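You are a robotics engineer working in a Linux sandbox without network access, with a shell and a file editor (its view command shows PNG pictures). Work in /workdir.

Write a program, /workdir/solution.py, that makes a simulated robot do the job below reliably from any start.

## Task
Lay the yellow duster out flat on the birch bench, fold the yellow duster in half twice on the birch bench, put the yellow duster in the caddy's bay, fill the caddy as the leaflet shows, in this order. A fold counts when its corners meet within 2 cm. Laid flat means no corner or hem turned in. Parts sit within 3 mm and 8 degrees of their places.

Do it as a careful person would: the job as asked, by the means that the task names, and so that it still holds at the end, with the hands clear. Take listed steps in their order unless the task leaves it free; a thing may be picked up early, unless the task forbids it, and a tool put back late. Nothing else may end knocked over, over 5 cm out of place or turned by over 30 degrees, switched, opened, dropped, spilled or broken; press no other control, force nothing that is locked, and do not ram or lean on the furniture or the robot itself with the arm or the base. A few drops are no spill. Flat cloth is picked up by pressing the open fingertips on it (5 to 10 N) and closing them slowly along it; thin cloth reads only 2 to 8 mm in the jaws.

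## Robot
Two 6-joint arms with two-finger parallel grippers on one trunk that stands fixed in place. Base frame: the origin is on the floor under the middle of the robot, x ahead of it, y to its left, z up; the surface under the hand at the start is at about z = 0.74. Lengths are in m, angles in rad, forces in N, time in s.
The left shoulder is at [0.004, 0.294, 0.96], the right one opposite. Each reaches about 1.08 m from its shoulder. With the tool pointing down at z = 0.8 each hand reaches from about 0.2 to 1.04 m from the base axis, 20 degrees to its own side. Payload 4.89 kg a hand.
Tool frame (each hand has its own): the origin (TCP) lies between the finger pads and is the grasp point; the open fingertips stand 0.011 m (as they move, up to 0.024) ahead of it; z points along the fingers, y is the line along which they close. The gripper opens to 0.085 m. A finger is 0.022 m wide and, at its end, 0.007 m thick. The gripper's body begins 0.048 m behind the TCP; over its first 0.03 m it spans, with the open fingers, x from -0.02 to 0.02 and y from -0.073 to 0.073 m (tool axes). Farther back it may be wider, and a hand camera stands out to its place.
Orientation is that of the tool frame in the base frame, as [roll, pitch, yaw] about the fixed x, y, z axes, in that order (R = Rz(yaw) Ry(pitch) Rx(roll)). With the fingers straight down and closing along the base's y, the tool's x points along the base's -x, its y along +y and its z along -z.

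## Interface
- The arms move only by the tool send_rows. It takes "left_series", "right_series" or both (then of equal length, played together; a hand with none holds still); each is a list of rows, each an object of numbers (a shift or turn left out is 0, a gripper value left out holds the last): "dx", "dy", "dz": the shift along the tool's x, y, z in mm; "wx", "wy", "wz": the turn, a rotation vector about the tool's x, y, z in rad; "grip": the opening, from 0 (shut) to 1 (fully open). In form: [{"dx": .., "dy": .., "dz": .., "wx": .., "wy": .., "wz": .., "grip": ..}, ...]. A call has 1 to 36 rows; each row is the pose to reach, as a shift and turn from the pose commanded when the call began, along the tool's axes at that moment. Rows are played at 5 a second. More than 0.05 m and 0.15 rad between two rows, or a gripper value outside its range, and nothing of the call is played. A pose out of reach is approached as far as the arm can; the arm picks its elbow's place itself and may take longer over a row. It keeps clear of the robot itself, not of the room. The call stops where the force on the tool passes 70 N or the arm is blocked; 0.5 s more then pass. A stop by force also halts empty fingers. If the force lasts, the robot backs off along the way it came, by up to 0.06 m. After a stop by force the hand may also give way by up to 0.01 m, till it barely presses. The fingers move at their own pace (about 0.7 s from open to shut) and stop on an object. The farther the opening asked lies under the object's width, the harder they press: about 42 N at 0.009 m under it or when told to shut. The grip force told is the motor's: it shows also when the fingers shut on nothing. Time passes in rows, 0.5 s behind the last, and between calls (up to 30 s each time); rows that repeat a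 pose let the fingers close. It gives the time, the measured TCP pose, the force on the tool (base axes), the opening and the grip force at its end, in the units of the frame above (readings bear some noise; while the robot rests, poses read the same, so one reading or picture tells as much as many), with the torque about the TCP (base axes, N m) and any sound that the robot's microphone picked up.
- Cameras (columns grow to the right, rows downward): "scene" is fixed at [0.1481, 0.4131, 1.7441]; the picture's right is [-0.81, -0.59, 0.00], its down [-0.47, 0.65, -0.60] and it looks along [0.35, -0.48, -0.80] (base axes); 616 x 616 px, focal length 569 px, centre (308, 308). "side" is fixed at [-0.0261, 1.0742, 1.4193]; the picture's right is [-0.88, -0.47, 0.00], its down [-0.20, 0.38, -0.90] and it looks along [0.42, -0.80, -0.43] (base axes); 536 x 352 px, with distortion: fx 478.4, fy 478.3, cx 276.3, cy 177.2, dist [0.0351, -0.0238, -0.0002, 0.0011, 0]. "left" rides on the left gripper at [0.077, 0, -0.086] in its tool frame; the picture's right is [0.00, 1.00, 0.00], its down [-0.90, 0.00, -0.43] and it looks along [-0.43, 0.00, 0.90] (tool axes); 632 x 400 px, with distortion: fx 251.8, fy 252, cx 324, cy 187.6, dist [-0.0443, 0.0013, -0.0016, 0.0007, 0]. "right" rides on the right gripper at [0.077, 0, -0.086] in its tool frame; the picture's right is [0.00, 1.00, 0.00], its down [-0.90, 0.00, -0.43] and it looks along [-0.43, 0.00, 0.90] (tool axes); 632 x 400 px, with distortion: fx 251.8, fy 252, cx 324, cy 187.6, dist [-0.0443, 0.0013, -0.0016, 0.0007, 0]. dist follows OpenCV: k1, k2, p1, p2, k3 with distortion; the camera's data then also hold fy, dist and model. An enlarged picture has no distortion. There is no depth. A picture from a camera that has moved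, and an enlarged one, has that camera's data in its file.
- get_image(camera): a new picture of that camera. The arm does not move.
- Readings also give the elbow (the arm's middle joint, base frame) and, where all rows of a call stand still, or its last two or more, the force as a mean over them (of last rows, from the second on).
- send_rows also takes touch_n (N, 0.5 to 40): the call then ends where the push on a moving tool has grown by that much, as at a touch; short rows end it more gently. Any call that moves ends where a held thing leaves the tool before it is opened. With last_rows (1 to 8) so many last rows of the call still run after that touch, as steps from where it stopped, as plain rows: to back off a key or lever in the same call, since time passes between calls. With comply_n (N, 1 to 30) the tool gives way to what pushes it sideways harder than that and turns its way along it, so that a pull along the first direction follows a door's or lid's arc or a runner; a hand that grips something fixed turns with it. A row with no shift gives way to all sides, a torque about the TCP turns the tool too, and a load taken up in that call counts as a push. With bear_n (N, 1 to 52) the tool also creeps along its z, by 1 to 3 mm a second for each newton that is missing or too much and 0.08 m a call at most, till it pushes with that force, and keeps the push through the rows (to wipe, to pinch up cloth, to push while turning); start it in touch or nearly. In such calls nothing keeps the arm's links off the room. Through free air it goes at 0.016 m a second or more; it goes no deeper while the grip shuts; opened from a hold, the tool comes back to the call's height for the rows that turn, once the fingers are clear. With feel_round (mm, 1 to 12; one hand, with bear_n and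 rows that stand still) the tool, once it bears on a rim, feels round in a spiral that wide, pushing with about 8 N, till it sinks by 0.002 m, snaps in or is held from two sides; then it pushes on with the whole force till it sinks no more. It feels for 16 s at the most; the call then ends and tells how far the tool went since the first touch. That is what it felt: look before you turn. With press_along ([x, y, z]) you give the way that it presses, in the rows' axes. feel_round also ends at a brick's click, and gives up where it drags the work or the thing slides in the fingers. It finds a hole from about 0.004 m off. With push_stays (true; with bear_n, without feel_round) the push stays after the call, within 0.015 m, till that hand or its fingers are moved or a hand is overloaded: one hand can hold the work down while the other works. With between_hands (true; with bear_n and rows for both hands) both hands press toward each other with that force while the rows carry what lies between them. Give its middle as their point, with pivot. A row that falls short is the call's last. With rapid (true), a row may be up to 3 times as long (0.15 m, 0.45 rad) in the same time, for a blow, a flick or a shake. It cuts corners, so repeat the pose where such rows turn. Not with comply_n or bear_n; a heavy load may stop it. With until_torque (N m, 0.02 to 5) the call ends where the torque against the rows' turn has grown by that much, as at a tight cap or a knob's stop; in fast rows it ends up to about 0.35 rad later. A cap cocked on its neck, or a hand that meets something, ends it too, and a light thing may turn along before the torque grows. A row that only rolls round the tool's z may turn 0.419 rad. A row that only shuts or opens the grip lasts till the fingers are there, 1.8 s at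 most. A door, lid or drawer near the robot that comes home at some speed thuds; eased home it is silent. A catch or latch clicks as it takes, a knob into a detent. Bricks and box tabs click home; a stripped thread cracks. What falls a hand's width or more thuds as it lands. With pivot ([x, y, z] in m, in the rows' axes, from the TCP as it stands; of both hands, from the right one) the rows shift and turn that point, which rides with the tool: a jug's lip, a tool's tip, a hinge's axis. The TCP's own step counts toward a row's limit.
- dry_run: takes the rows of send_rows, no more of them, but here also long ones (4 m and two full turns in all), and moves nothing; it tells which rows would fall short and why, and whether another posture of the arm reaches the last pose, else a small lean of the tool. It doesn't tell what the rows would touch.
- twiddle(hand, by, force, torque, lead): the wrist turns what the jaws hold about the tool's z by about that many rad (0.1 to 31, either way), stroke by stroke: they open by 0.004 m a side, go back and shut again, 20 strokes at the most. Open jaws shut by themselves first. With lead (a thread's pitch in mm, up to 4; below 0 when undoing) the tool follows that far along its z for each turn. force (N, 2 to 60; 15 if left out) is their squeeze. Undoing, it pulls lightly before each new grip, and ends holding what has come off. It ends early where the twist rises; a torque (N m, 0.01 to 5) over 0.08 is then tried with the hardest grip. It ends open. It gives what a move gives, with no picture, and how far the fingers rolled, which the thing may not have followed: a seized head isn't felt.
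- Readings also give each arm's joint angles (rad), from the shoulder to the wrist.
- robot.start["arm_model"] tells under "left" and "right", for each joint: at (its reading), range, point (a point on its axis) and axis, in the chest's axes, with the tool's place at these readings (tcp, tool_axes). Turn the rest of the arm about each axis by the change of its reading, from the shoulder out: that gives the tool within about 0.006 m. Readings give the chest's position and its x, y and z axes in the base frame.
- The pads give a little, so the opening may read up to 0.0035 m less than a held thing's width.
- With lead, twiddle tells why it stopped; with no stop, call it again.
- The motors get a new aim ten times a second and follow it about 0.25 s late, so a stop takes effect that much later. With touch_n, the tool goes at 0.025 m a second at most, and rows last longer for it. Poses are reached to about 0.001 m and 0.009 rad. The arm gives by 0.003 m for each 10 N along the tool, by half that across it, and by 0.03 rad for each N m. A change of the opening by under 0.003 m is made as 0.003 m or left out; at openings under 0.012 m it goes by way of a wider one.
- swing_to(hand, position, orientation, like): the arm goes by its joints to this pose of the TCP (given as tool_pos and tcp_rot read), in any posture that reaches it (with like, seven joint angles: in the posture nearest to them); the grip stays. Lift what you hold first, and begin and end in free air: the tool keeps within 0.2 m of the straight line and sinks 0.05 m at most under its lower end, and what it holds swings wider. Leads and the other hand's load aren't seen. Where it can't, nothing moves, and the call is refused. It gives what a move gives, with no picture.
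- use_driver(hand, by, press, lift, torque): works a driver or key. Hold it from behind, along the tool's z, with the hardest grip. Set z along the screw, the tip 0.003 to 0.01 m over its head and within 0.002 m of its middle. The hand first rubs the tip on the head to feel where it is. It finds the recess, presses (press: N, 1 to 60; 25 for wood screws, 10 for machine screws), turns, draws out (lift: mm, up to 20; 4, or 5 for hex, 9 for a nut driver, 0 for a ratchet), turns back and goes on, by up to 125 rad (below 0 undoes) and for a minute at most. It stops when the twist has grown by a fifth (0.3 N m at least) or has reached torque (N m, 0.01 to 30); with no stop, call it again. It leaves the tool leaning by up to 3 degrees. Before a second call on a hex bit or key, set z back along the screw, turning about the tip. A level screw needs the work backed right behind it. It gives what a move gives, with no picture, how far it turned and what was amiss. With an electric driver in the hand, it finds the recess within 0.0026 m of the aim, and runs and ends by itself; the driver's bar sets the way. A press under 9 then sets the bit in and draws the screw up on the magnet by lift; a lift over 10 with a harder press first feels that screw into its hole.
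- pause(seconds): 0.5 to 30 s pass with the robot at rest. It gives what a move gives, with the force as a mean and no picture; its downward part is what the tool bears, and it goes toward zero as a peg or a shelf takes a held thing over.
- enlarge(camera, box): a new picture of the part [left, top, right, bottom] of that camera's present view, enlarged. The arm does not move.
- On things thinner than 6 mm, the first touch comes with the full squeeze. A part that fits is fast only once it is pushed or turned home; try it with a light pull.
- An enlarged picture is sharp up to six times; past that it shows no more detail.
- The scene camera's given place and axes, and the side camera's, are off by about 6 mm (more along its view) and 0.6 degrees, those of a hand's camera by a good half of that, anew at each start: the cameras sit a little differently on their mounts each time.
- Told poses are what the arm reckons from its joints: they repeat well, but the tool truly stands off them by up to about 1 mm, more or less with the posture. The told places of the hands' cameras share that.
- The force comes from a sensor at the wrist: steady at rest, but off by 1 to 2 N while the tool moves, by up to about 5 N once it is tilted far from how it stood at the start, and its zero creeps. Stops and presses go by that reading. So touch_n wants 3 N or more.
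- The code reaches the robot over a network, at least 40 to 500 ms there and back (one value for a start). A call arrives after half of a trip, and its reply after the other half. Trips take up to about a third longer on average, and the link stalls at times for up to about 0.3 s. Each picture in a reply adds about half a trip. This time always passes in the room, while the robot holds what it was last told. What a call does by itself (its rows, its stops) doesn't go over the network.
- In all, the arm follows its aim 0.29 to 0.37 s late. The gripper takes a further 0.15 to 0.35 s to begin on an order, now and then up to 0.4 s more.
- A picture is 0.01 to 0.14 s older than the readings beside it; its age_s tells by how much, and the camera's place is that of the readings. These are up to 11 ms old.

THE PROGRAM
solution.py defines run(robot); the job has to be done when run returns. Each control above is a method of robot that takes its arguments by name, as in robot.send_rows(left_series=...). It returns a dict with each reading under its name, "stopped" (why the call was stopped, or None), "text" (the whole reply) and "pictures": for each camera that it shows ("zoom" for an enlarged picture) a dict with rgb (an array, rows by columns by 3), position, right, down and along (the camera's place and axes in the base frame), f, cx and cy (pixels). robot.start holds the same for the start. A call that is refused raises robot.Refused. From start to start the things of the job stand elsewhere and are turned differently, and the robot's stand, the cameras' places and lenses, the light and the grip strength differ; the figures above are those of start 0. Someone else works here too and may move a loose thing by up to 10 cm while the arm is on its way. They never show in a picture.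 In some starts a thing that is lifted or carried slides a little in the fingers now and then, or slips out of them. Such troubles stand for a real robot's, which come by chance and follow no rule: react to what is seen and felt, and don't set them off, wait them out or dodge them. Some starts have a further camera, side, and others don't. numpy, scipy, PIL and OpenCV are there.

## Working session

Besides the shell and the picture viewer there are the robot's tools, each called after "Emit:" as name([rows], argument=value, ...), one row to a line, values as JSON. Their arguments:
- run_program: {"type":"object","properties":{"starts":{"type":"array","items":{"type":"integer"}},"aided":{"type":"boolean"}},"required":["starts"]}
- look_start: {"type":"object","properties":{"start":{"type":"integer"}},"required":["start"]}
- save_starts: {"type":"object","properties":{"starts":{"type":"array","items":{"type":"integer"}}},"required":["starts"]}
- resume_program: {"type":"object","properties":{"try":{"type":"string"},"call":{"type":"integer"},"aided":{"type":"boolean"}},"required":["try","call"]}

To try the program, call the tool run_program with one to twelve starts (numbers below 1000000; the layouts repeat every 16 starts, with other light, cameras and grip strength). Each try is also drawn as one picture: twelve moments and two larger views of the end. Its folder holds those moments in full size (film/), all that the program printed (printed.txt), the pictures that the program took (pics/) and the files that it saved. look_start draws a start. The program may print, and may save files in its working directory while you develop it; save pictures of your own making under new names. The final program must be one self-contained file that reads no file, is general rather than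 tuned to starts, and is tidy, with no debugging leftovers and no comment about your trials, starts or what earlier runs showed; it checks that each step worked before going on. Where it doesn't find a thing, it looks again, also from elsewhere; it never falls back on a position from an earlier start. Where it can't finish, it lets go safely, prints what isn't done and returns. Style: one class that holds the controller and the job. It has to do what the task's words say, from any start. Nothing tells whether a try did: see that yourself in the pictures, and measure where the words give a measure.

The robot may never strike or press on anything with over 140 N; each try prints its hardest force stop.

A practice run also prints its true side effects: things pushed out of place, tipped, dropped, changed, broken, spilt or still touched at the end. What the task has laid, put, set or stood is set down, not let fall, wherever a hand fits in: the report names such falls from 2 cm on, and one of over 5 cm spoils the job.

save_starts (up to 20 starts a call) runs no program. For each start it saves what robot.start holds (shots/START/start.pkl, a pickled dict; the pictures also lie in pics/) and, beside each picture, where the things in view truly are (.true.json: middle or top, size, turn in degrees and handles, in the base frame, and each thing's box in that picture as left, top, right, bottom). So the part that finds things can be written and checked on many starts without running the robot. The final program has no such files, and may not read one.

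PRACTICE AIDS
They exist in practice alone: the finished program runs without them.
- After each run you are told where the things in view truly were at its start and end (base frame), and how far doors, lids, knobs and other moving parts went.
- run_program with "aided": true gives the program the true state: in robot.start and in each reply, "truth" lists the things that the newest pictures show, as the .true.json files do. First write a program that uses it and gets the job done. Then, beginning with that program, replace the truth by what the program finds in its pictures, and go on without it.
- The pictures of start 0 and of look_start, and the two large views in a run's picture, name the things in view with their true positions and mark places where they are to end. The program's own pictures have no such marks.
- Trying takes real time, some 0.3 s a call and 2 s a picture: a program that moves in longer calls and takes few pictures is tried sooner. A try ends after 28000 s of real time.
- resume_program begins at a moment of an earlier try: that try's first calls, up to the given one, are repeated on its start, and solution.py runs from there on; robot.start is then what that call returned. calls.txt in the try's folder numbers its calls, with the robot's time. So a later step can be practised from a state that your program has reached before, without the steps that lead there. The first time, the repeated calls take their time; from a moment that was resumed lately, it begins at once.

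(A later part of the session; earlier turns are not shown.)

View /workdir/v/a.png

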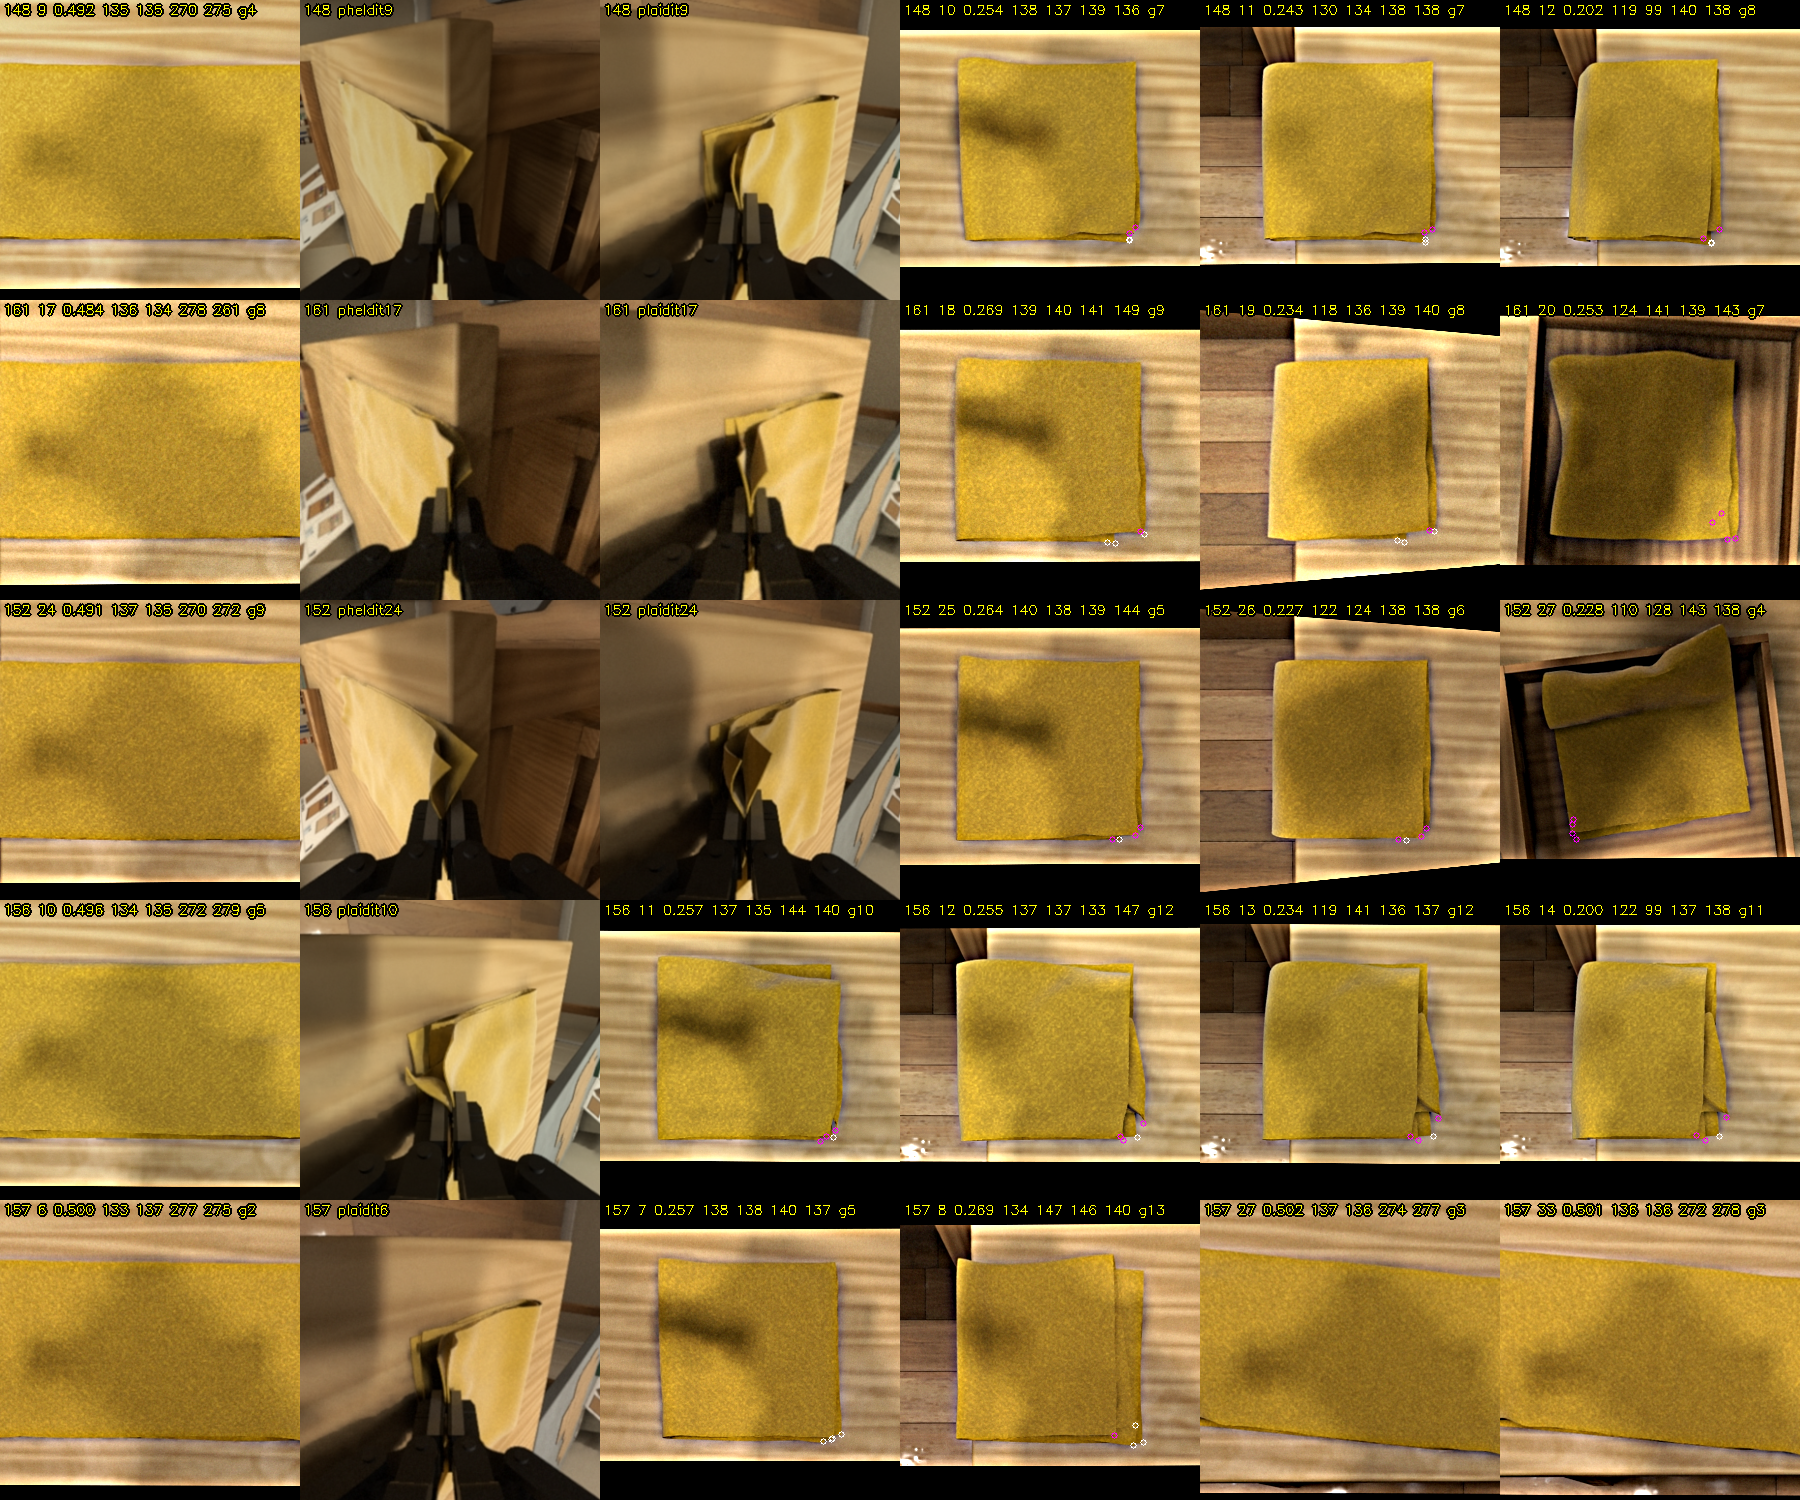

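```bash
cd /workdir/dev; wc -l src/*; cat src/60_cloth*
```

```text
    25 src/00_head.py
   159 src/10_geom.py
    65 src/20_cam.py
    92 src/25_paint.py
    65 src/27_room.py
   108 src/30_caddy.py
   119 src/35_duster.py
   167 src/40_parts.py
   164 src/50_ctl.py
   218 src/55_room.py
   520 src/60_cloth.py
   283 src/70_fill.py
    42 src/80_job.py
     4 src/90_run.py
  2031 total

    # ------------------------------------------------------------ carrying cloth by pinches

    @staticmethod
    def hands_at(plan, stations):
        """The poses of a plan's hands at stations.

        A station is the place between their fingertips, the heading and length of their line, and their lean backward.
        """
        return {hand: np.array([tip_pose((*((x, y) + side * gap / 2 * way(line)), z), line + plan.twists[hand],
                                         -side * plan.splays[hand] * way(line) - (tilt, 0), 0)
                                for x, y, z, line, gap, tilt in stations])
                for hand, side in zip(HANDS, (1, -1)) if hand in plan.pinches}

    @staticmethod
    def laying(plan, gap):
        """The stations of a plan's course, each given by how far it is before and above the end, and by its lean."""
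        return [(*(plan.end + (-back, 0, up)), plan.line, gap, tilt) for back, up, tilt in plan.course]

    def pinch_choices(self, hand, holds):
        """Places, poses and costs of the ways in which a hand can pinch at one of these holds (place, yaw, cost)."""
        choices = [(at_height(place, BAY_FLOOR if self.in_bay(place) else BENCH), yaw + turn, cost + abs(lean), lean)
                   for place, yaw, cost in holds for turn in (0, np.pi) for lean in (0, -0.25, 0.25, -0.45, 0.45, -0.6, 0.6, -0.75, 0.75)]
        poses = self.unwound(hand, [tip_pose(place + at_height(0.006 * np.sign(lean) * way(yaw), 0.005 + 0.011 * abs(np.sin(lean))),
                                             yaw, lean * way(yaw), PINCH) for place, yaw, _, lean in choices])
        clear = np.minimum(self.clearance(hand, poses, PINCH), self.clearance(hand, raised(poses, 0.06), PINCH)) > 0.004
        cramped = np.maximum(0.41 - length((poses[:, :3] - 0.242 * axes_of(poses)[:, :, 2] - self.shoulder[hand])[:, :2]), 0)
        places, _, costs, _ = map(np.array, zip(*choices))
        return places[clear], poses[clear], (costs + 15 * cramped)[clear]

    def two_hand_plans(self, holds, ends, folding=False):
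        """Ways for the two hands to take cloth by two holds to one of the ends, with their costs.

        An end is the place between the hands, the heading from the first hold to the second, some courses and a cost.
        While their fingers close, the hands draw nearer so as not to tug at each other's cloth.
        """
        for order in ((0, 1), (1, 0)):
            places, poses, costs = zip(*(self.pinch_choices(hand, holds[number]) for hand, number in zip(HANDS, order)))
            if not all(map(len, poses)):
                continue
            between = None
            for end, line, courses, cost in ends:
                line = line + np.pi * order[1]
                turn = wrap(line - heading(places[0][0] - places[1][0]))
                if abs(turn) > 2.1 or np.sin(line) < -0.4:
                    continue
                between = self.apart(*poses, PINCH, crosswise=True) if between is None else between
                left, right = (np.where(np.abs(poses[k][:, 3] + turn - self.pan(hand, end)) < 2.8, costs[k], np.inf)
                               for k, hand in enumerate(HANDS))
                total = left[:, None] + right + 0.2 * abs(turn) + np.where(between > 0.008, -8 * np.minimum(between, 0.04), np.inf)
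                for i, j in zip(*np.unravel_index(np.argsort(total, axis=None)[:8], total.shape)):
                    pinches, pair = {"left": poses[0][i], "right": poses[1][j]}, np.array([places[0][i], places[1][j]])
                    closing = at_height(across(way([pose[3] for pose in pinches.values()])), 0)
                    nearer = np.clip(length(pair[0] - pair[1]) / 2 - 0.04, 0, PINCH / 2)
                    shifts = nearer * closing * np.sum(closing * unit(pair[::-1] - pair), 1, keepdims=True)
                    span = np.subtract(*(pair + shifts))
                    yield SimpleNamespace(pinches=pinches, shifts=dict(zip(HANDS, shifts)), middle=(pair + shifts).mean(0),
                                          first=heading(span), line=heading(span) + wrap(line - heading(span)), gap=length(span),
                                          end=end, courses=courses, folding=folding, cost=cost + total[i, j])

    def one_hand_plans(self, holds, end, turn, course):
        """Ways for the left hand to take cloth by a hold along a course to an end, turning it on the way."""
        for place, pose, cost in zip(*self.pinch_choices("left", holds)):
            if abs(pose[3] + turn - self.pan("left", end)) < 2.8:
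                yield SimpleNamespace(pinches={"left": pose}, shifts={"left": np.zeros(3)}, middle=place, first=0, line=turn, gap=0,
                                      end=end, courses=[course], folding=False, cost=cost + 0.1 * abs(pose[3]))

    def best_plan(self, plans):
        """The cheapest of these plans for which there is a clear way, or None."""
        clear = (plan for plan in sorted(plans, key=lambda plan: plan.cost)[:60] if plan.cost < np.inf and self.plan_way(plan))
        return next((plan for plan in itertools.islice(clear, 6) if self.within_reach(plan.ways, PINCH)), None)

    @staticmethod
    def spreading(plan):
        """How the hands shift while their fingers open on the cloth: if these open along their line, the inner ones draw it taut."""
        shifts = {}
        for hand, side in zip(plan.pinches, (1, -1) if len(plan.pinches) == 2 else (0,)):
            closing, share = across(way(plan.line + plan.twists[hand])), -np.sin(plan.twists[hand])
            shifts[hand] = (PINCH / 2 + 0.008) * at_height(side * share * closing, abs(share) * np.sin(plan.splays[hand]))
        return shifts

    def room_to_lay(self, plan, gap):
        """Whether the hands have room to lay the cloth with this gap between them, and to let it go."""
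        ways = self.hands_at(plan, self.laying(plan, gap))
        opened = {hand: raised(ways[hand][-1], 1, shift - 0.005 * UP) for hand, shift in self.spreading(plan).items()}
        return self.leeway(ways, 0.02).min() > 0.006 and (plan.folding or self.leeway(opened, PINCH + 0.01).min() > 0.004)

    def lifts(self, plan):
        """Ways from a plan's pinches to the top of its course: straight up at first, or aslant, or aslant and still leaning."""
        top = self.laying(plan, plan.gap)[0]
        lags = np.linspace(1, 0, 2 + int(abs(plan.line - plan.first) / 0.35))
        stops = self.hands_at(plan, np.linspace((*plan.middle[:2], min(top[2], BENCH + 0.2), plan.first, plan.gap, 0), top, len(lags)))
        for skip, leaning in ((0, 0), (1, 0), (1, 1)):
            lift = {}
            for hand, pinch in plan.pinches.items():
                poses = [tip_pose(backed(pose, -tip_reach(0))[:3], pose[3], (pose + leaning * lag * (pinch - pose))[4:], 0)
                         for pose, lag in zip(stops[hand], lags)]
                lift[hand] = np.array([raised(pinch, 1, plan.shifts[hand] + 0.03 * UP), *poses[skip:]])
            yield lift

    def layings(self, plan):
        """Give a plan one course after the other for which there is room, the hands leaning apart as little as they must."""
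        for plan.course in plan.courses:
            lay, free = self.laying(plan, plan.gap), {hand: [] for hand in plan.pinches}
            for splay in (0, 0.25, 0.5, 0.7) if plan.gap else (0,):
                plan.splays = dict.fromkeys(HANDS, splay)
                for hand, poses in self.hands_at(plan, lay).items():
                    free[hand] += [splay] * int(self.clearance(hand, poses, 0.02).min() > 0.006)
            for splays in sorted(itertools.product(*free.values()), key=sum):
                plan.splays = dict(zip(free, splays))
                if self.room_to_lay(plan, plan.gap):
                    yield self.hands_at(plan, lay[1:])

    def plan_way(self, plan):
        """Complete a plan with a course, and the hands' way from the pinches to that; tells whether one is clear."""
        plan.twists = {hand: pose[3] - plan.first for hand, pose in plan.pinches.items()}
        for lay in itertools.islice(self.layings(plan), 6):
            for plan.lift in self.lifts(plan):
                plan.ways = {hand: np.vstack([poses, lay[hand]]) for hand, poses in plan.lift.items()}
                rows = self.rows_through(plan.ways, 0.24, {hand: poses[0] for hand, poses in plan.ways.items()})
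                if self.leeway(rows, 0.012).min() > 0.004:
                    return True
        return False

    def stroke(self, shifts, openings, force=0, wait=3):
        """Shift the hands while the fingers go from one opening to another, pressing with this force."""
        progress = np.array([0] * wait + [*np.linspace(0, 1, max(round(np.ptp(openings) / 0.005) + 1, 9)), 1, 1])
        rows = {hand: [raised(self.aim[hand], share, shift) for share in [0, *progress[:-1]]] for hand, shift in shifts.items()}
        return self.play(rows, np.interp(progress, (0, 1), openings), **({"bear_n": force} if force else {}))

    def holding(self, hands):
        return [hand for hand in hands if self.width(hand) > 0.0005]

    def pinch(self, plan):
        """Press the open fingertips on the cloth, close them along it and lift it a little; tells whether all hands hold some.

        A pinch that stays wide has caught a bridge of cloth, which is apt to slip; it is made anew.
        """
        hands = list(plan.pinches)
        self.travel({hand: raised(pose, 0.05) for hand, pose in plan.pinches.items()}, PINCH)
        for slide, force, last in ((0, 7, plan.folding), (0.004, 9, False), (-0.003, 6, True)):
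            self.lead({hand: raised(plan.pinches[hand], -slide, unit(plan.shifts[hand])) for hand in hands}, 0.08)
            self.stroke({hand: plan.shifts[hand] for hand in hands}, (PINCH, 0), force, 6)
            first = [self.width(hand) for hand in hands]  # dev
            self.lead({hand: [raised(self.aim[hand], rise) for rise in (0.012, 0.025, 0.025)] for hand in hands}, 0.03)
            self.log('pinched', first, [self.width(hand) for hand in hands], None, hands)  # dev
            hands = [hand for hand in hands if not 0.0012 < self.width(hand) < (0.016 if last else 0.0065)]
            if not hands:
                return True
            hands = list(plan.pinches) if last else hands
            self.lead({hand: raised(self.aim[hand], -0.023) for hand in hands}, 0.06)
            self.let_go({hand: -plan.shifts[hand] for hand in hands}, 0.07 if last else 0.01)
            if last:
                return False

    def let_go(self, shifts, rise=0.07):
        """Spread the pinched cloth flat under the fingertips, and lift the hands off it."""
        self.stroke(shifts, (0, PINCH + 0.01), 6)
        self.lead({hand: raised(self.aim[hand], rise) for hand in shifts}, 0.1)

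    def stretch(self, plan):
        """Draw the hanging cloth taut between the hands."""
        gaps = [gap for gap in np.arange(plan.gap, min(plan.gap + 0.25, 1.3 * DUSTER), 0.01) if self.room_to_lay(plan, gap)]
        if len(gaps) > 1:
            self.move(self.hands_at(plan, self.laying(plan, max(gaps))[:1]), 0.012, touch_n=3)
            self.log('stretch', plan.gap, max(gaps), length(self.tips("left") - self.tips("right")))  # dev
            taut = max(length(self.tips("left") - self.tips("right")) - 0.006, plan.gap)
            plan.gap = next((gap for gap in np.linspace(taut, plan.gap, 4) if self.reaches(self.hands_at(plan, self.laying(plan, gap)))), plan.gap)
            self.move(self.hands_at(plan, self.laying(plan, plan.gap)[:1]), 0.05)

    def carry(self, plan):
        """Pinch the cloth, lift it, lay it down and let it go; tells whether the hands got hold of it."""
        hands = list(plan.pinches)
        self.note(pinches=plan.pinches, **getattr(plan, 'notes', {}))  # dev
        self.log('plan', 'cost', plan.cost, 'splay', plan.splays, 'first', plan.first, plan.end, 'course', plan.courses.index(plan.course), 'F' if plan.folding else 'r' if len(hands) == 1 else 'X' if plan.cost > 5 else 'E')  # dev
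        if not self.pinch(plan):
            return False
        self.lead(plan.lift, 0.14)
        if len(self.holding(hands)) == 2 and not plan.folding:
            self.stretch(plan)
        stations = self.laying(plan, plan.gap)[1:]
        self.lead(self.hands_at(plan, stations if self.holding(hands) == hands else stations[-2:]), 0.12)
        self.duster = plan.end[:2] - (0.4 * min(plan.course[0][1], DUSTER), 0)
        if plan.folding:
            self.set_grip(hands, [0.016] * 3)
            self.lead({hand: backed(self.aim[hand], 0.05) for hand in hands}, 0.06)
        else:
            self.let_go(self.spreading(plan))
        return True

    def leave_cloth(self):
        """After a mishap, lay what the hands hold on the free part of the bench, and lift them clear."""
        self.aim = {hand: self.measured(hand) for hand in HANDS}
        hands = [hand for hand in HANDS if self.opening[hand] == 0]
        if hands:
            middle = np.mean([self.tips(hand) for hand in hands], 0)
            end = np.array([self.corner[0] + 0.28, self.lane(0.3, DUSTER), BENCH + 0.02])
            stops = [middle + (0.03, 0, 0.04), at_height(middle + (0.06, 0, 0), BENCH + 0.3), end + (-0.15, 0, 0.28), end]
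            starts = dict(self.aim)
            for stop in stops:
                self.move({hand: raised(starts[hand], 1, stop - middle) for hand in hands}, 0.12, **({"touch_n": 8} if stop is end else {}))
            self.set_grip(hands, [0.03] * 3)
            self.duster = end[:2] - (0.08, 0)
        self.move({hand: raised(self.aim[hand], np.clip(BENCH + 0.15 - self.aim[hand][2], 0, 1)) for hand in HANDS}, 0.1)

    # ------------------------------------------------------------ laying the duster flat

    def see_duster(self):
        """Find the duster, look at it from four sides and trace it; the caddy is sighted on the way."""
        for near in (self.duster, *(self.corner + offset for offset in ((0.22, 0.9), (0.22, 0.45), (0.45, 0.9)))):
            self.face("left", at_height(near, BENCH), 0.46)
            grid = plan_grid(near - 0.32, near + 0.32, 0.002)
            cells = grid[largest_patch(ndimage.binary_closing(duster_cover(self.look("left"), grid, BENCH) > 0.4, iterations=2))]
            if len(cells) > 1500:
                break
        else:
            raise RuntimeError("the duster isn't to be seen")
        if near[1] < self.caddy[1] + 0.4:
            self.sight_caddy(self.look("left", box_round(on_caddy(self.caddy, DOT_PLACES.mean(0)), (0.15, 0.15, 0))))
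        low, high = cells.min(0) - 0.015, cells.max(0) + 0.015
        self.duster = (low + high) / 2
< truncated lines 238-290 >
... last, -1, deeper)
            plan = self.best_plan(self.two_hand_plans(holds, self.over_edge(hang, 6 if duster.share < HALF_OPEN else np.inf)))
            self.log('hem', round(score, 3), duster.outline[[first, last]].round(3).tolist(), plan and plan.cost)  # dev
            if plan:
                plan.notes = dict(hem=[(duster.outline[first],), (duster.outline[last],)])  # dev
                return self.carry(plan)
        angles, inward = corner_angles(duster.outline)
        end = np.array([self.corner[0] + 0.27, self.lane(0.27, 0.2), BENCH + 0.006])
        for point in np.argsort(angles + 30 * duster.thickness)[::4]:
            holds = self.holds_at(duster, point, 1, deeper) + self.holds_at(duster, point, -1, deeper)
            plan = self.best_plan(self.one_hand_plans(holds, end, wrap(np.pi - inward[point]), [(0.18, 0.3, 0), (0.04, 0.022, 0), (0, 0, 0)]))
            if plan:
                return self.carry(plan)
        raise RuntimeError("the duster lies where no hand can take it")

    @staticmethod
    def sliding(place, yaw, shift, turn=0):
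        """The first and the last pose of open fingertips that slide cloth along the bench."""
        return np.array([tip_pose(at_height(place + share * shift, BENCH + 0.008), yaw + share * turn, (0, 0), OPEN) for share in (0, 1)])

    def slide(self, start, end):
        self.travel({"left": raised(start, 0.04)}, OPEN)
        self.lead({"left": start}, 0.08)
        self.play({"left": [start] * 5 + [*self.rows_through({"left": end}, 0.09)["left"], end, end]}, bear_n=4)
        self.lead({"left": raised(self.aim["left"], 0.06)}, 0.12)
        self.duster = self.duster + end[:2] - start[:2]

    def unroll(self, duster):
        """Slide the open duster away from a hem that is turned under, which rolls that out; tells whether there is one, and room for it."""
        pull = np.mean(duster.curled[:, None] * way(corner_angles(duster.outline)[1]), 0)
        if duster.share < MOSTLY_OPEN or length(pull) < 0.065:
            return False
        following = np.roll(duster.corners, -1, 0)
        outwards = across(unit(duster.corners - following))
        side = np.argmax(outwards @ pull)
        place = (duster.corners[side] + following[side]) / 2 - 0.018 * outwards[side]
        for run, turn in sorted(itertools.product((0.11, 0.09, 0.075, 0.06), np.arange(-3, 4) * 0.15), key=lambda pair: -pair[0] * np.cos(1.5 * pair[1])):
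            shift = run * way(heading(pull) + turn)
            outline, poses = duster.outline + shift, self.sliding(place, heading(outwards[side]), shift)
            room = np.min([self.flat_gap(outline), outline[:, 0] - self.corner[0], -0.04 - self.beyond_end(outline)])
            if room > -0.003 and self.leeway({"left": poses}, OPEN).min() > 0.006 and self.within_reach({"left": poses}, OPEN):
                self.log('plan', shift, 'D')  # dev
                self.slide(*poses)
                return True
        self.log('plan', pull, 'd0')  # dev
        return False

    def tug(self, first, second, inward, reach):
        """Press the fingertips on the cloth next to two places, and draw each away from the other."""
        along = unit(second - first)
        holds = [[(place + depth * inward + side * (0.01 + PINCH / 2) * along, heading(across(along)), depth) for depth in (1, 2.2)]
                 for place, side in ((first, 1), (second, -1))]
        plans = [plan for plan in self.two_hand_plans(holds, [(first, heading(along), None, 0)]) if plan.cost < np.inf]
        if plans:
            plan = min(plans, key=lambda plan: plan.cost)
            self.travel({hand: raised(pose, 0.03) for hand, pose in plan.pinches.items()}, PINCH)
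            self.lead(plan.pinches, 0.08)
            self.stroke({hand: -reach * unit(shift) for hand, shift in plan.shifts.items()}, (PINCH, PINCH), 6, 5)
            self.lead({hand: raised(self.aim[hand], 0.04) for hand in HANDS}, 0.1)
        self.log('tug', reach, len(plans))  # dev

    def smooth(self, duster):
        """Press the corners of the open duster flat, and draw its near and its far hem taut."""
        for first, second in duster.corners[np.argsort(duster.corners[:, 0])].reshape(2, 2, 2):
            self.tug(first, second, 0.012 * unit(2 * duster.corners.mean(0) - first - second), 0.016)

    def square(self, duster):
        """Draw the open duster out along its shorter diagonal, for the corners of a rhombus wouldn't meet."""
        first, second = duster.tips[int(duster.skew > 0)::2]
        self.tug(first + 0.008 * unit(second - first), second + 0.008 * unit(first - second), 0, abs(duster.skew) / 4 + 0.001)

    # ------------------------------------------------------------ folding the duster and putting it away

    def fold_once(self, duster, deeper):
        """Halve the open duster: pinch it at the ends of the fold, lift it and lay it down with its hems toward the robot.

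        Where the hands have no room for that, it is laid out anew.
        """
        middles = (duster.corners + np.roll(duster.corners, 1, 0)) / 2
        ends, plans = self.over_edge(DUSTER / 2 + 0.01, 0, 0.6, 0.012)[:8], []
        for line in (middles[::2], middles[1::2]):
            holds = [[(place + (0.017 + deeper) * unit(other - place), heading(other - place), 0)] for place, other in (line, line[::-1])]
            plans += self.two_hand_plans(holds, ends, folding=True)
        plan = self.best_plan(plans)
        if not plan: self.log('TROUBLE no fold plan')  # dev
        return self.carry(plan) if plan else self.spread(duster, deeper)

    def beyond_end(self, places):
        return places[..., 1] - self.corner[1] - BENCH_SIZE[1]

    def slide_out(self, corners, outward, overhang, missing):
        """Slide the folded duster till it overhangs the bench's left end; the fingers draw it, for it would buckle if they pushed."""
        place = corners[:2].mean(0) - (overhang + 0.024) * outward if missing > 0 else corners[2:].mean(0) + 0.024 * outward
        aside = self.corner[0] + 0.115 - place[0]
        self.log('plan', missing, 's')  # dev
        if missing > 0.04:
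            shift, turn = (aside, 0.003 - 0.024 - self.beyond_end(place)), wrap(np.pi / 2 - heading(outward))
        else:
            shift, turn = (aside * (abs(aside) > 0.03), missing + 0.006 * np.sign(missing)), 0
        self.slide(*self.sliding(place, heading(outward), np.array(shift), turn))

    def take_edge(self, place, outward, thickness):
        """Take the overhanging cloth by its faces, next to a place of its edge; tells whether the hand holds all its layers.

        The cloth droops, so the lower finger comes up from beside the bench.
        """
        lean, opening, yaw = 1.0, 0.047 + thickness, heading(outward) - np.pi / 2
        tip = at_height(place - (self.beyond_end(place) - HANDHOLD) * outward, BENCH + 0.006)
        lower = tip + at_height(0.004 * outward, -0.037)
        wide = tip_pose(lower + opening / 2 * at_height(-np.cos(lean) * outward, np.sin(lean)), yaw, -lean * outward, opening)
        self.travel({"left": backed(wide, 0.04)}, opening)
        self.lead({"left": wide}, 0.06)
        self.peek('wide')  # dev
        self.stroke({"left": (tip_pose(tip, yaw, -lean * outward, 0) - wide)[:3]}, (opening, 0), wait=1)
        self.log('pinched', [self.width('left')] * 2)  # dev
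        self.peek('held')  # dev
        if self.width("left") < thickness / 6:
            self.leave_edge()
            return False
        return True

    def leave_edge(self):
        """Open the leaning hand's upper finger, and draw the lower one out from under the cloth."""
        closing = axes_of(self.aim["left"])[:, 1]
        self.stroke({"left": 0.005 * np.sign(closing[2]) * closing}, (0, 0.016), wait=0)
        clear = backed(self.aim["left"], 0.035)
        self.lead({"left": [clear, raised(clear, 0.04)]}, 0.06)

    def fold_again(self, corners, outward, hold):
        """Take the halved duster's overhanging end, next to its loose corners, and turn it over onto the other end.

        The hand comes down from the far side, which draws that end taut.
        """
        self.log('plan', 'G')  # dev
        if not self.take_edge(hold, outward, 0.007):
            return False
        start, far = self.tips("left"), at_height(-across(outward), 0)
        goal = at_height(corners[2] + hold - corners[1] + ((hold - start[:2]) @ outward + 0.005) * outward, BENCH + 0.012)
        self.lead({"left": [tip_pose(start + (goal - start) * (1 - np.cos(angle)) / 2 + 0.088 * np.sin(angle) * UP
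                                     + np.interp(angle, (0.9, 2, 2.5, np.pi), (0, 0.018, 0.018, 0)) * far, self.aim["left"][3],
                                     np.interp(angle, (0.45, 2.7), (-1.0, 0.9)) * outward, 0) for angle in np.linspace(0, np.pi, 13)[1:]]}, 0.09)
        self.peek('laid')  # dev
        self.leave_edge()
        self.duster = corners[2:].mean(0) + DUSTER / 4 * outward
        return True

    def way_into_bay(self):
        """The best poses by which the left hand draws the hanging duster over the bay's rim and lays it in the bay."""
        hang, bay, ways = DUSTER / 2 - OVERHANGS[1] + HANDHOLD, on_caddy(self.caddy, BAY_MIDDLE)[:2], []
        for drag, side, tilt, up in itertools.product(self.caddy[2] + np.arange(4) * np.pi / 2, (-1, 1), (0.6, 0.45, 0.3), (0.012, 0.018)):
            course = ((0.19, hang + 0.05, 0), (0.12, hang, tilt / 3), (0.06, 0.07, tilt), (0.02, 0.02 + up, tilt), (0, up, tilt))
            poses = self.unwound("left", [tip_pose(at_height(bay + (hang - DUSTER / 4 - 0.006 - back) * way(drag), BAY_FLOOR + height),
                                                   drag + side * np.pi / 2, -lean * way(drag), 0) for back, height, lean in course])
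            tail = bay + turned(plan_grid((-0.16, -0.08), (-0.09, 0.081), 0.02).reshape(-1, 2), drag)
            room = self.room_gap(at_height(tail, BENCH + 0.065)).min()
            if min(self.leeway({"left": poses}, 0.02).min(), room - 0.006) > 0.004:
                ways.append((50 * up - tilt + 0.05 * side + 0.1 * abs(poses[0][3]) - 20 * min(room, 0.03), poses))
        for _, poses in sorted(ways, key=lambda choice: choice[0]):
            if self.within_reach({"left": poses}, 0.02):
                self.log('bay', _, poses[-1], len(ways))  # dev
                return poses
        raise RuntimeError("the hand has no room to put the duster in the bay")

    def stow(self, corners, outward, hold):
        """Take the folded duster by its overhanging fold, and lay it in the bay."""
        self.log('plan', 'B')  # dev
        if not self.take_edge(hold, outward, 0.018):
            return False
        self.lead({"left": [tip_pose(self.tips("left") + at_height(-back * outward, up), self.aim["left"][3], -lean * outward, 0)
                            for back, up, lean in ((0, 0.04, 0.9), (0.03, 0.12, 0.3), (0.05, 0.22, 0))]}, 0.12)
        self.duster = corners.mean(0)
        dots = on_caddy(self.caddy, DOT_PLACES.mean(0))
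        self.face("left", dots + (0, 0.16, 0), 0.44)
        if not self.sight_caddy(self.look("left", box_round(dots, (0.15, 0.15, 0)))):
            self.log('TROUBLE caddy unseen')  # dev
            self.find_caddy("right")
            self.travel({"right": self.parked("right")})
        if not self.holding(["left"]):
            self.set_grip(["left"], [PINCH])
            return False
        poses = self.way_into_bay()
        self.travel({"left": raised(poses[0], 0.06)})
        self.lead({"left": poses}, 0.1)
        self.peek('bay')  # dev
        self.leave_edge()
        self.duster = on_caddy(self.caddy, BAY_MIDDLE)[:2]
        return True

    def shows(self, duster, steps):
        """Whether the duster looks as it should after so many of its steps: laid flat, folded, folded again, put in the bay."""
        if not steps:
            return True
        shares, short, long, gap = LOOKS[steps - 1]
        pairs = zip((duster.share, duster.sides[0], duster.sides[1]), (shares, short, long))
        droop = 0.03 * (steps > 1 and self.beyond_end(duster.corners).max() > 0)
        return (all(low - droop < np.min(values) and np.max(values) < high for values, (low, high) in pairs)
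                and duster.gap < gap + droop and all(self.in_bay(corner) == (steps == 4) for corner in duster.tips))

    def flatten(self, duster, flat, strokes):
        """Do the next thing that helps the open duster to lie flat and square; gives the new count of such strokes, or 0 if nothing helps."""
        if not flat and strokes < 1 and self.unroll(duster):
            return 1
        if strokes < 2 and duster.share > 0.925 and duster.gap < 0.02:
            self.smooth(duster)
            return 2
        if flat and strokes < 4 and abs(duster.skew) > 0.0065:
            self.square(duster)
            return strokes + 1
        return 0

    def handle_folded(self, duster, folds, strokes):
        """Slide the folded duster to where the hand can take it, or else take it to its next step; gives the new count of slides."""
        corners, outward = from_left(duster.corners, DUSTER / folds)
        hold = corners[1] - INSETS[folds - 1] * across(outward)
        missing = OVERHANGS[folds - 1] - self.beyond_end(hold)
        if abs(missing) > (0.0052 if strokes < 3 else 0.009) or (strokes < 3 and not 0 < corners[1, 0] - self.corner[0] < 0.1):
            self.slide_out(corners, outward, OVERHANGS[folds - 1], missing)
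            return strokes + 1
        (self.fold_again if folds == 1 else self.stow)(corners, outward, hold)
        return 0

    def do_duster(self):
        """Lay the duster flat, fold it twice and put it in the bay, anew where a step turns out badly; tells how many steps are done."""
        steps = strokes = misses = 0
        deadline = time.monotonic() + PATIENCE
        for rounds_left in range(ROUNDS, -1, -1):
            try:
                self.tag = 'it%d' % (ROUNDS - rounds_left)  # dev
                duster = self.see_duster()
                steps = next(number for number in (steps + 1, steps, 0) if self.shows(duster, number))
                if self.shape_log(duster, steps): break  # dev
                if steps == 4 or not rounds_left or time.monotonic() > deadline:
                    break
                if steps >= 2 and strokes < 7:
                    strokes = self.handle_folded(duster, steps - 1, strokes)
                elif steps < 2 and (strokes := self.flatten(duster, steps == 1, strokes)):
                    steps = 0
                else:
                    steps, strokes = int(steps == 1), 0
                    misses = 0 if (self.fold_once if steps else self.spread)(duster, 0.006 * (misses % 3)) else misses + 1
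            except RuntimeError as trouble:
                self.log('TROUBLE', trouble)  # dev
                self.leave_cloth()
                misses += 1
                if misses > 12:
                    raise
        return steps
```

```bash
cd /workdir/dev; cat src/35_duster*
```

```text
# ---------------------------------------------------------------- the duster

DUSTER = 0.275                     # its side
PINCH = 0.04                       # the opening from which the fingers pinch it up
STRIDE = 0.002                     # between the points of its outline

OVERHANGS = (0.024, 0.03)          # how far it is slid over the bench's end to be taken by its faces, once and twice folded
INSETS = (0.04, 0.069)             # how far from its near corner it is taken there
HANDHOLD = 0.01                    # how far beyond the bench's end the fingertips meet
HALF_OPEN = 0.62                   # from this share of its area on, it is no longer laid on its other face
MOSTLY_OPEN = 0.75                 # from this one on, its hems are looked after
ROUNDS = 80                        # how often it is handled at the most
PATIENCE = 24000                   # and for how many seconds of real time

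DUSTER_STEPS = ("the duster isn't laid flat", "the duster isn't folded", "the duster isn't folded a second time", "the duster isn't in the bay")
# How it looks after each step: the range of the share of its area that shows, of its short and of its long sides,
# and how much of a corner may be missing.
LOOKS = [((0.96, 1.05), (0.26, 0.285), (0.26, 0.285), 0.0085),
         ((0.47, 0.515), (0.128, 0.145), (0.255, 0.287), 0.016),
         ((0.235, 0.275), (0.125, 0.146), (0.128, 0.15), 0.02),
         ((0.225, 0.28), (0.118, 0.149), (0.125, 0.154), 0.024)]


DEBUG = {}  # dev
def duster_cover(view, grid, floor):
    """From 0 to 1: how surely the duster covers each cell of a map of the bench in a view."""
    rgb = sample(view.rgb, project(view, at_height(grid, floor + 0.001)))
    tone = tones(cv2.GaussianBlur(rgb.astype(np.float32), (0, 0), 0.8))
    yellow = tone[..., 2] - tone[..., 1]
    wood = np.percentile(yellow[(rgb.max(-1) > 50) & (tone[..., 1] > 0.1)], 20)
    return np.clip((yellow - wood - 0.1) / 0.4, 0, 1) * (tone[..., 1] > 0) * (rgb.max(-1) > 12)


def trace_duster(views, grid, floor):
    """The duster's outline (anticlockwise), its thickness just inside each point of that, and its map of heights."""
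    step = grid[1, 0, 0] - grid[0, 0, 0]
    cover = np.mean([duster_cover(view, grid, floor) for view in views], 0)
    mask = largest_patch(ndimage.binary_opening(cover > 0.5))
    heights, agreement = height_map(views, grid, floor + np.concatenate([np.arange(-2, 12), np.arange(12, 56, 1.5)]) / 1000)
    heights = np.where(agreement > 0.15, heights - floor, 0.02)
    contours = cv2.findContours(np.uint8(mask), cv2.RETR_EXTERNAL, cv2.CHAIN_APPROX_NONE)[0]
    cells = ndimage.gaussian_filter1d(max(contours, key=len)[:, 0, ::-1] * 1.0, 1.5, axis=0, mode="wrap")
    if np.sum(across(cells) * np.roll(cells, -1, 0)) < 0:
        cells = cells[::-1]
    run = np.concatenate([[0], np.cumsum(length(np.diff(cells, axis=0)))])
    cells = np.stack([np.interp(np.arange(0, run[-1], STRIDE / step), run, column) for column in cells.T], 1)
    inward = way(corner_angles(cells, 0.012)[1])
    thickness = np.median([ndimage.map_coordinates(heights, (cells + inward * depth / step).T, order=0)
                           for depth in (0.005, 0.008, 0.011)], 0)
    outline = grid[0, 0] + cells * step
    corners = four_corners(outline)
    tips = outline[length(outline[:, None] - corners).argmin(0)]
    sides = length(corners - np.roll(corners, 1, 0)).reshape(2, 2).T
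    DEBUG.update(cells=grid[mask], heights=heights[mask])  # dev
    return SimpleNamespace(outline=outline, thickness=thickness, curled=np.clip((thickness - 0.003) / 0.005, 0, 1),
                           share=mask.sum() * (step / DUSTER) ** 2, corners=corners, tips=tips, sides=sides[np.argsort(sides.sum(1))],
                           gap=length(tips - corners).max(), skew=np.subtract(*length(tips[:2] - tips[2:])))


def corner_angles(outline, span=0.022):
    """The inner angle at each point of an outline, and the heading that halves it."""
    count = round(span / STRIDE)
    ahead, behind = (heading(np.roll(outline, shift, 0) - outline) for shift in (-count, count))
    angles = (behind - ahead) % (2 * np.pi)
    return angles, ahead + angles / 2


def find_hems(duster):
    """Sides of the outline to take the duster by, the most promising first: a score and their first and last point's numbers.

    The side across from it is turned out as it is laid down, so that is where curls and folds are best found.
    """
    outline, count = duster.outline, len(duster.outline)
    angles = corner_angles(outline)[0]
    thin = ndimage.uniform_filter1d(np.clip((0.007 - duster.thickness) / 0.004, 0, 1), 21, mode="wrap")
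    worth = 0.04 * np.exp(-(np.maximum(angles - 1.6, 0) / 0.6) ** 2) * (1 + thin)
    ends = {*np.flatnonzero((angles == ndimage.minimum_filter1d(angles, 15, mode="wrap")) & (angles < 2.6)), *np.flatnonzero(angles < 3.3)[::12]}
    hems = []
    for first, last in itertools.permutations(ends, 2):
        span = outline[last] - outline[first]
        if 0.12 < length(span) < 1.08 * DUSTER:
            side = outline.take(np.arange(first, first + (last - first) % count), 0, mode="wrap")
            bulge = np.max((outline[first] - side) @ across(unit(span)))
            dislike = np.interp(heading(span), (-0.7, -0.3, 0.6, 1.2, 1.9, 2.5), (0.06, 0.03, 0.04, 0.18, 0.18, 0.09), period=2 * np.pi)
            if duster.share > MOSTLY_OPEN:
                depth = (outline - outline[first]) @ across(unit(span))
                dislike = 0.4 * dislike - 2.4 * np.mean(duster.curled * (depth / DUSTER - 0.5))
            hems.append((length(span) - 1.5 * bulge - dislike + worth[first] + worth[last], first, last))
    chosen = []
    for score, *pair in sorted(hems, reverse=True):
        if len(chosen) < 14 and all(length(outline[pair] - outline[others]).max() > 0.025 for _, *others in chosen):
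            chosen.append((score, *pair))
    return chosen


def from_left(corners, width):
    """The four corners, beginning with those of the left side, and the direction in which that side looks.

    That side may hang over an edge; it is put at this width from the other one.
    """
    corners = np.roll(corners, -np.argmax((corners + np.roll(corners, -1, 0))[:, 1]), 0)
    outward = unit(corners[:2].sum(0) - corners[2:].sum(0))
    return np.vstack([corners[[3, 2]] + width * outward, corners[2:]]), outward


def four_corners(outline):
    """Where the sides of a four-sided outline meet, anticlockwise."""
    slant = np.radians(cv2.minAreaRect(np.float32(outline))[2]) + np.pi / 4
    tips = np.argmax(outline @ way(slant + np.arange(4) * np.pi / 2).T, 0)
    sides = []
    for first, last in zip(tips, np.roll(tips, -1)):
        count = max((last - first) % len(outline), 4)
        points = outline.take(np.arange(first + count // 8, first + count - count // 8), 0, mode="wrap")
        along, place = cv2.fitLine(np.float32(points * 1000), cv2.DIST_L1, 0, 0.01, 0.001).reshape(2, 2)
        sides.append([*across(along), -across(along) @ place / 1000])
    meetings = np.cross(np.roll(sides, 1, 0), sides)
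    return meetings[:, :2] / (meetings[:, 2:] + 1e-9)
```

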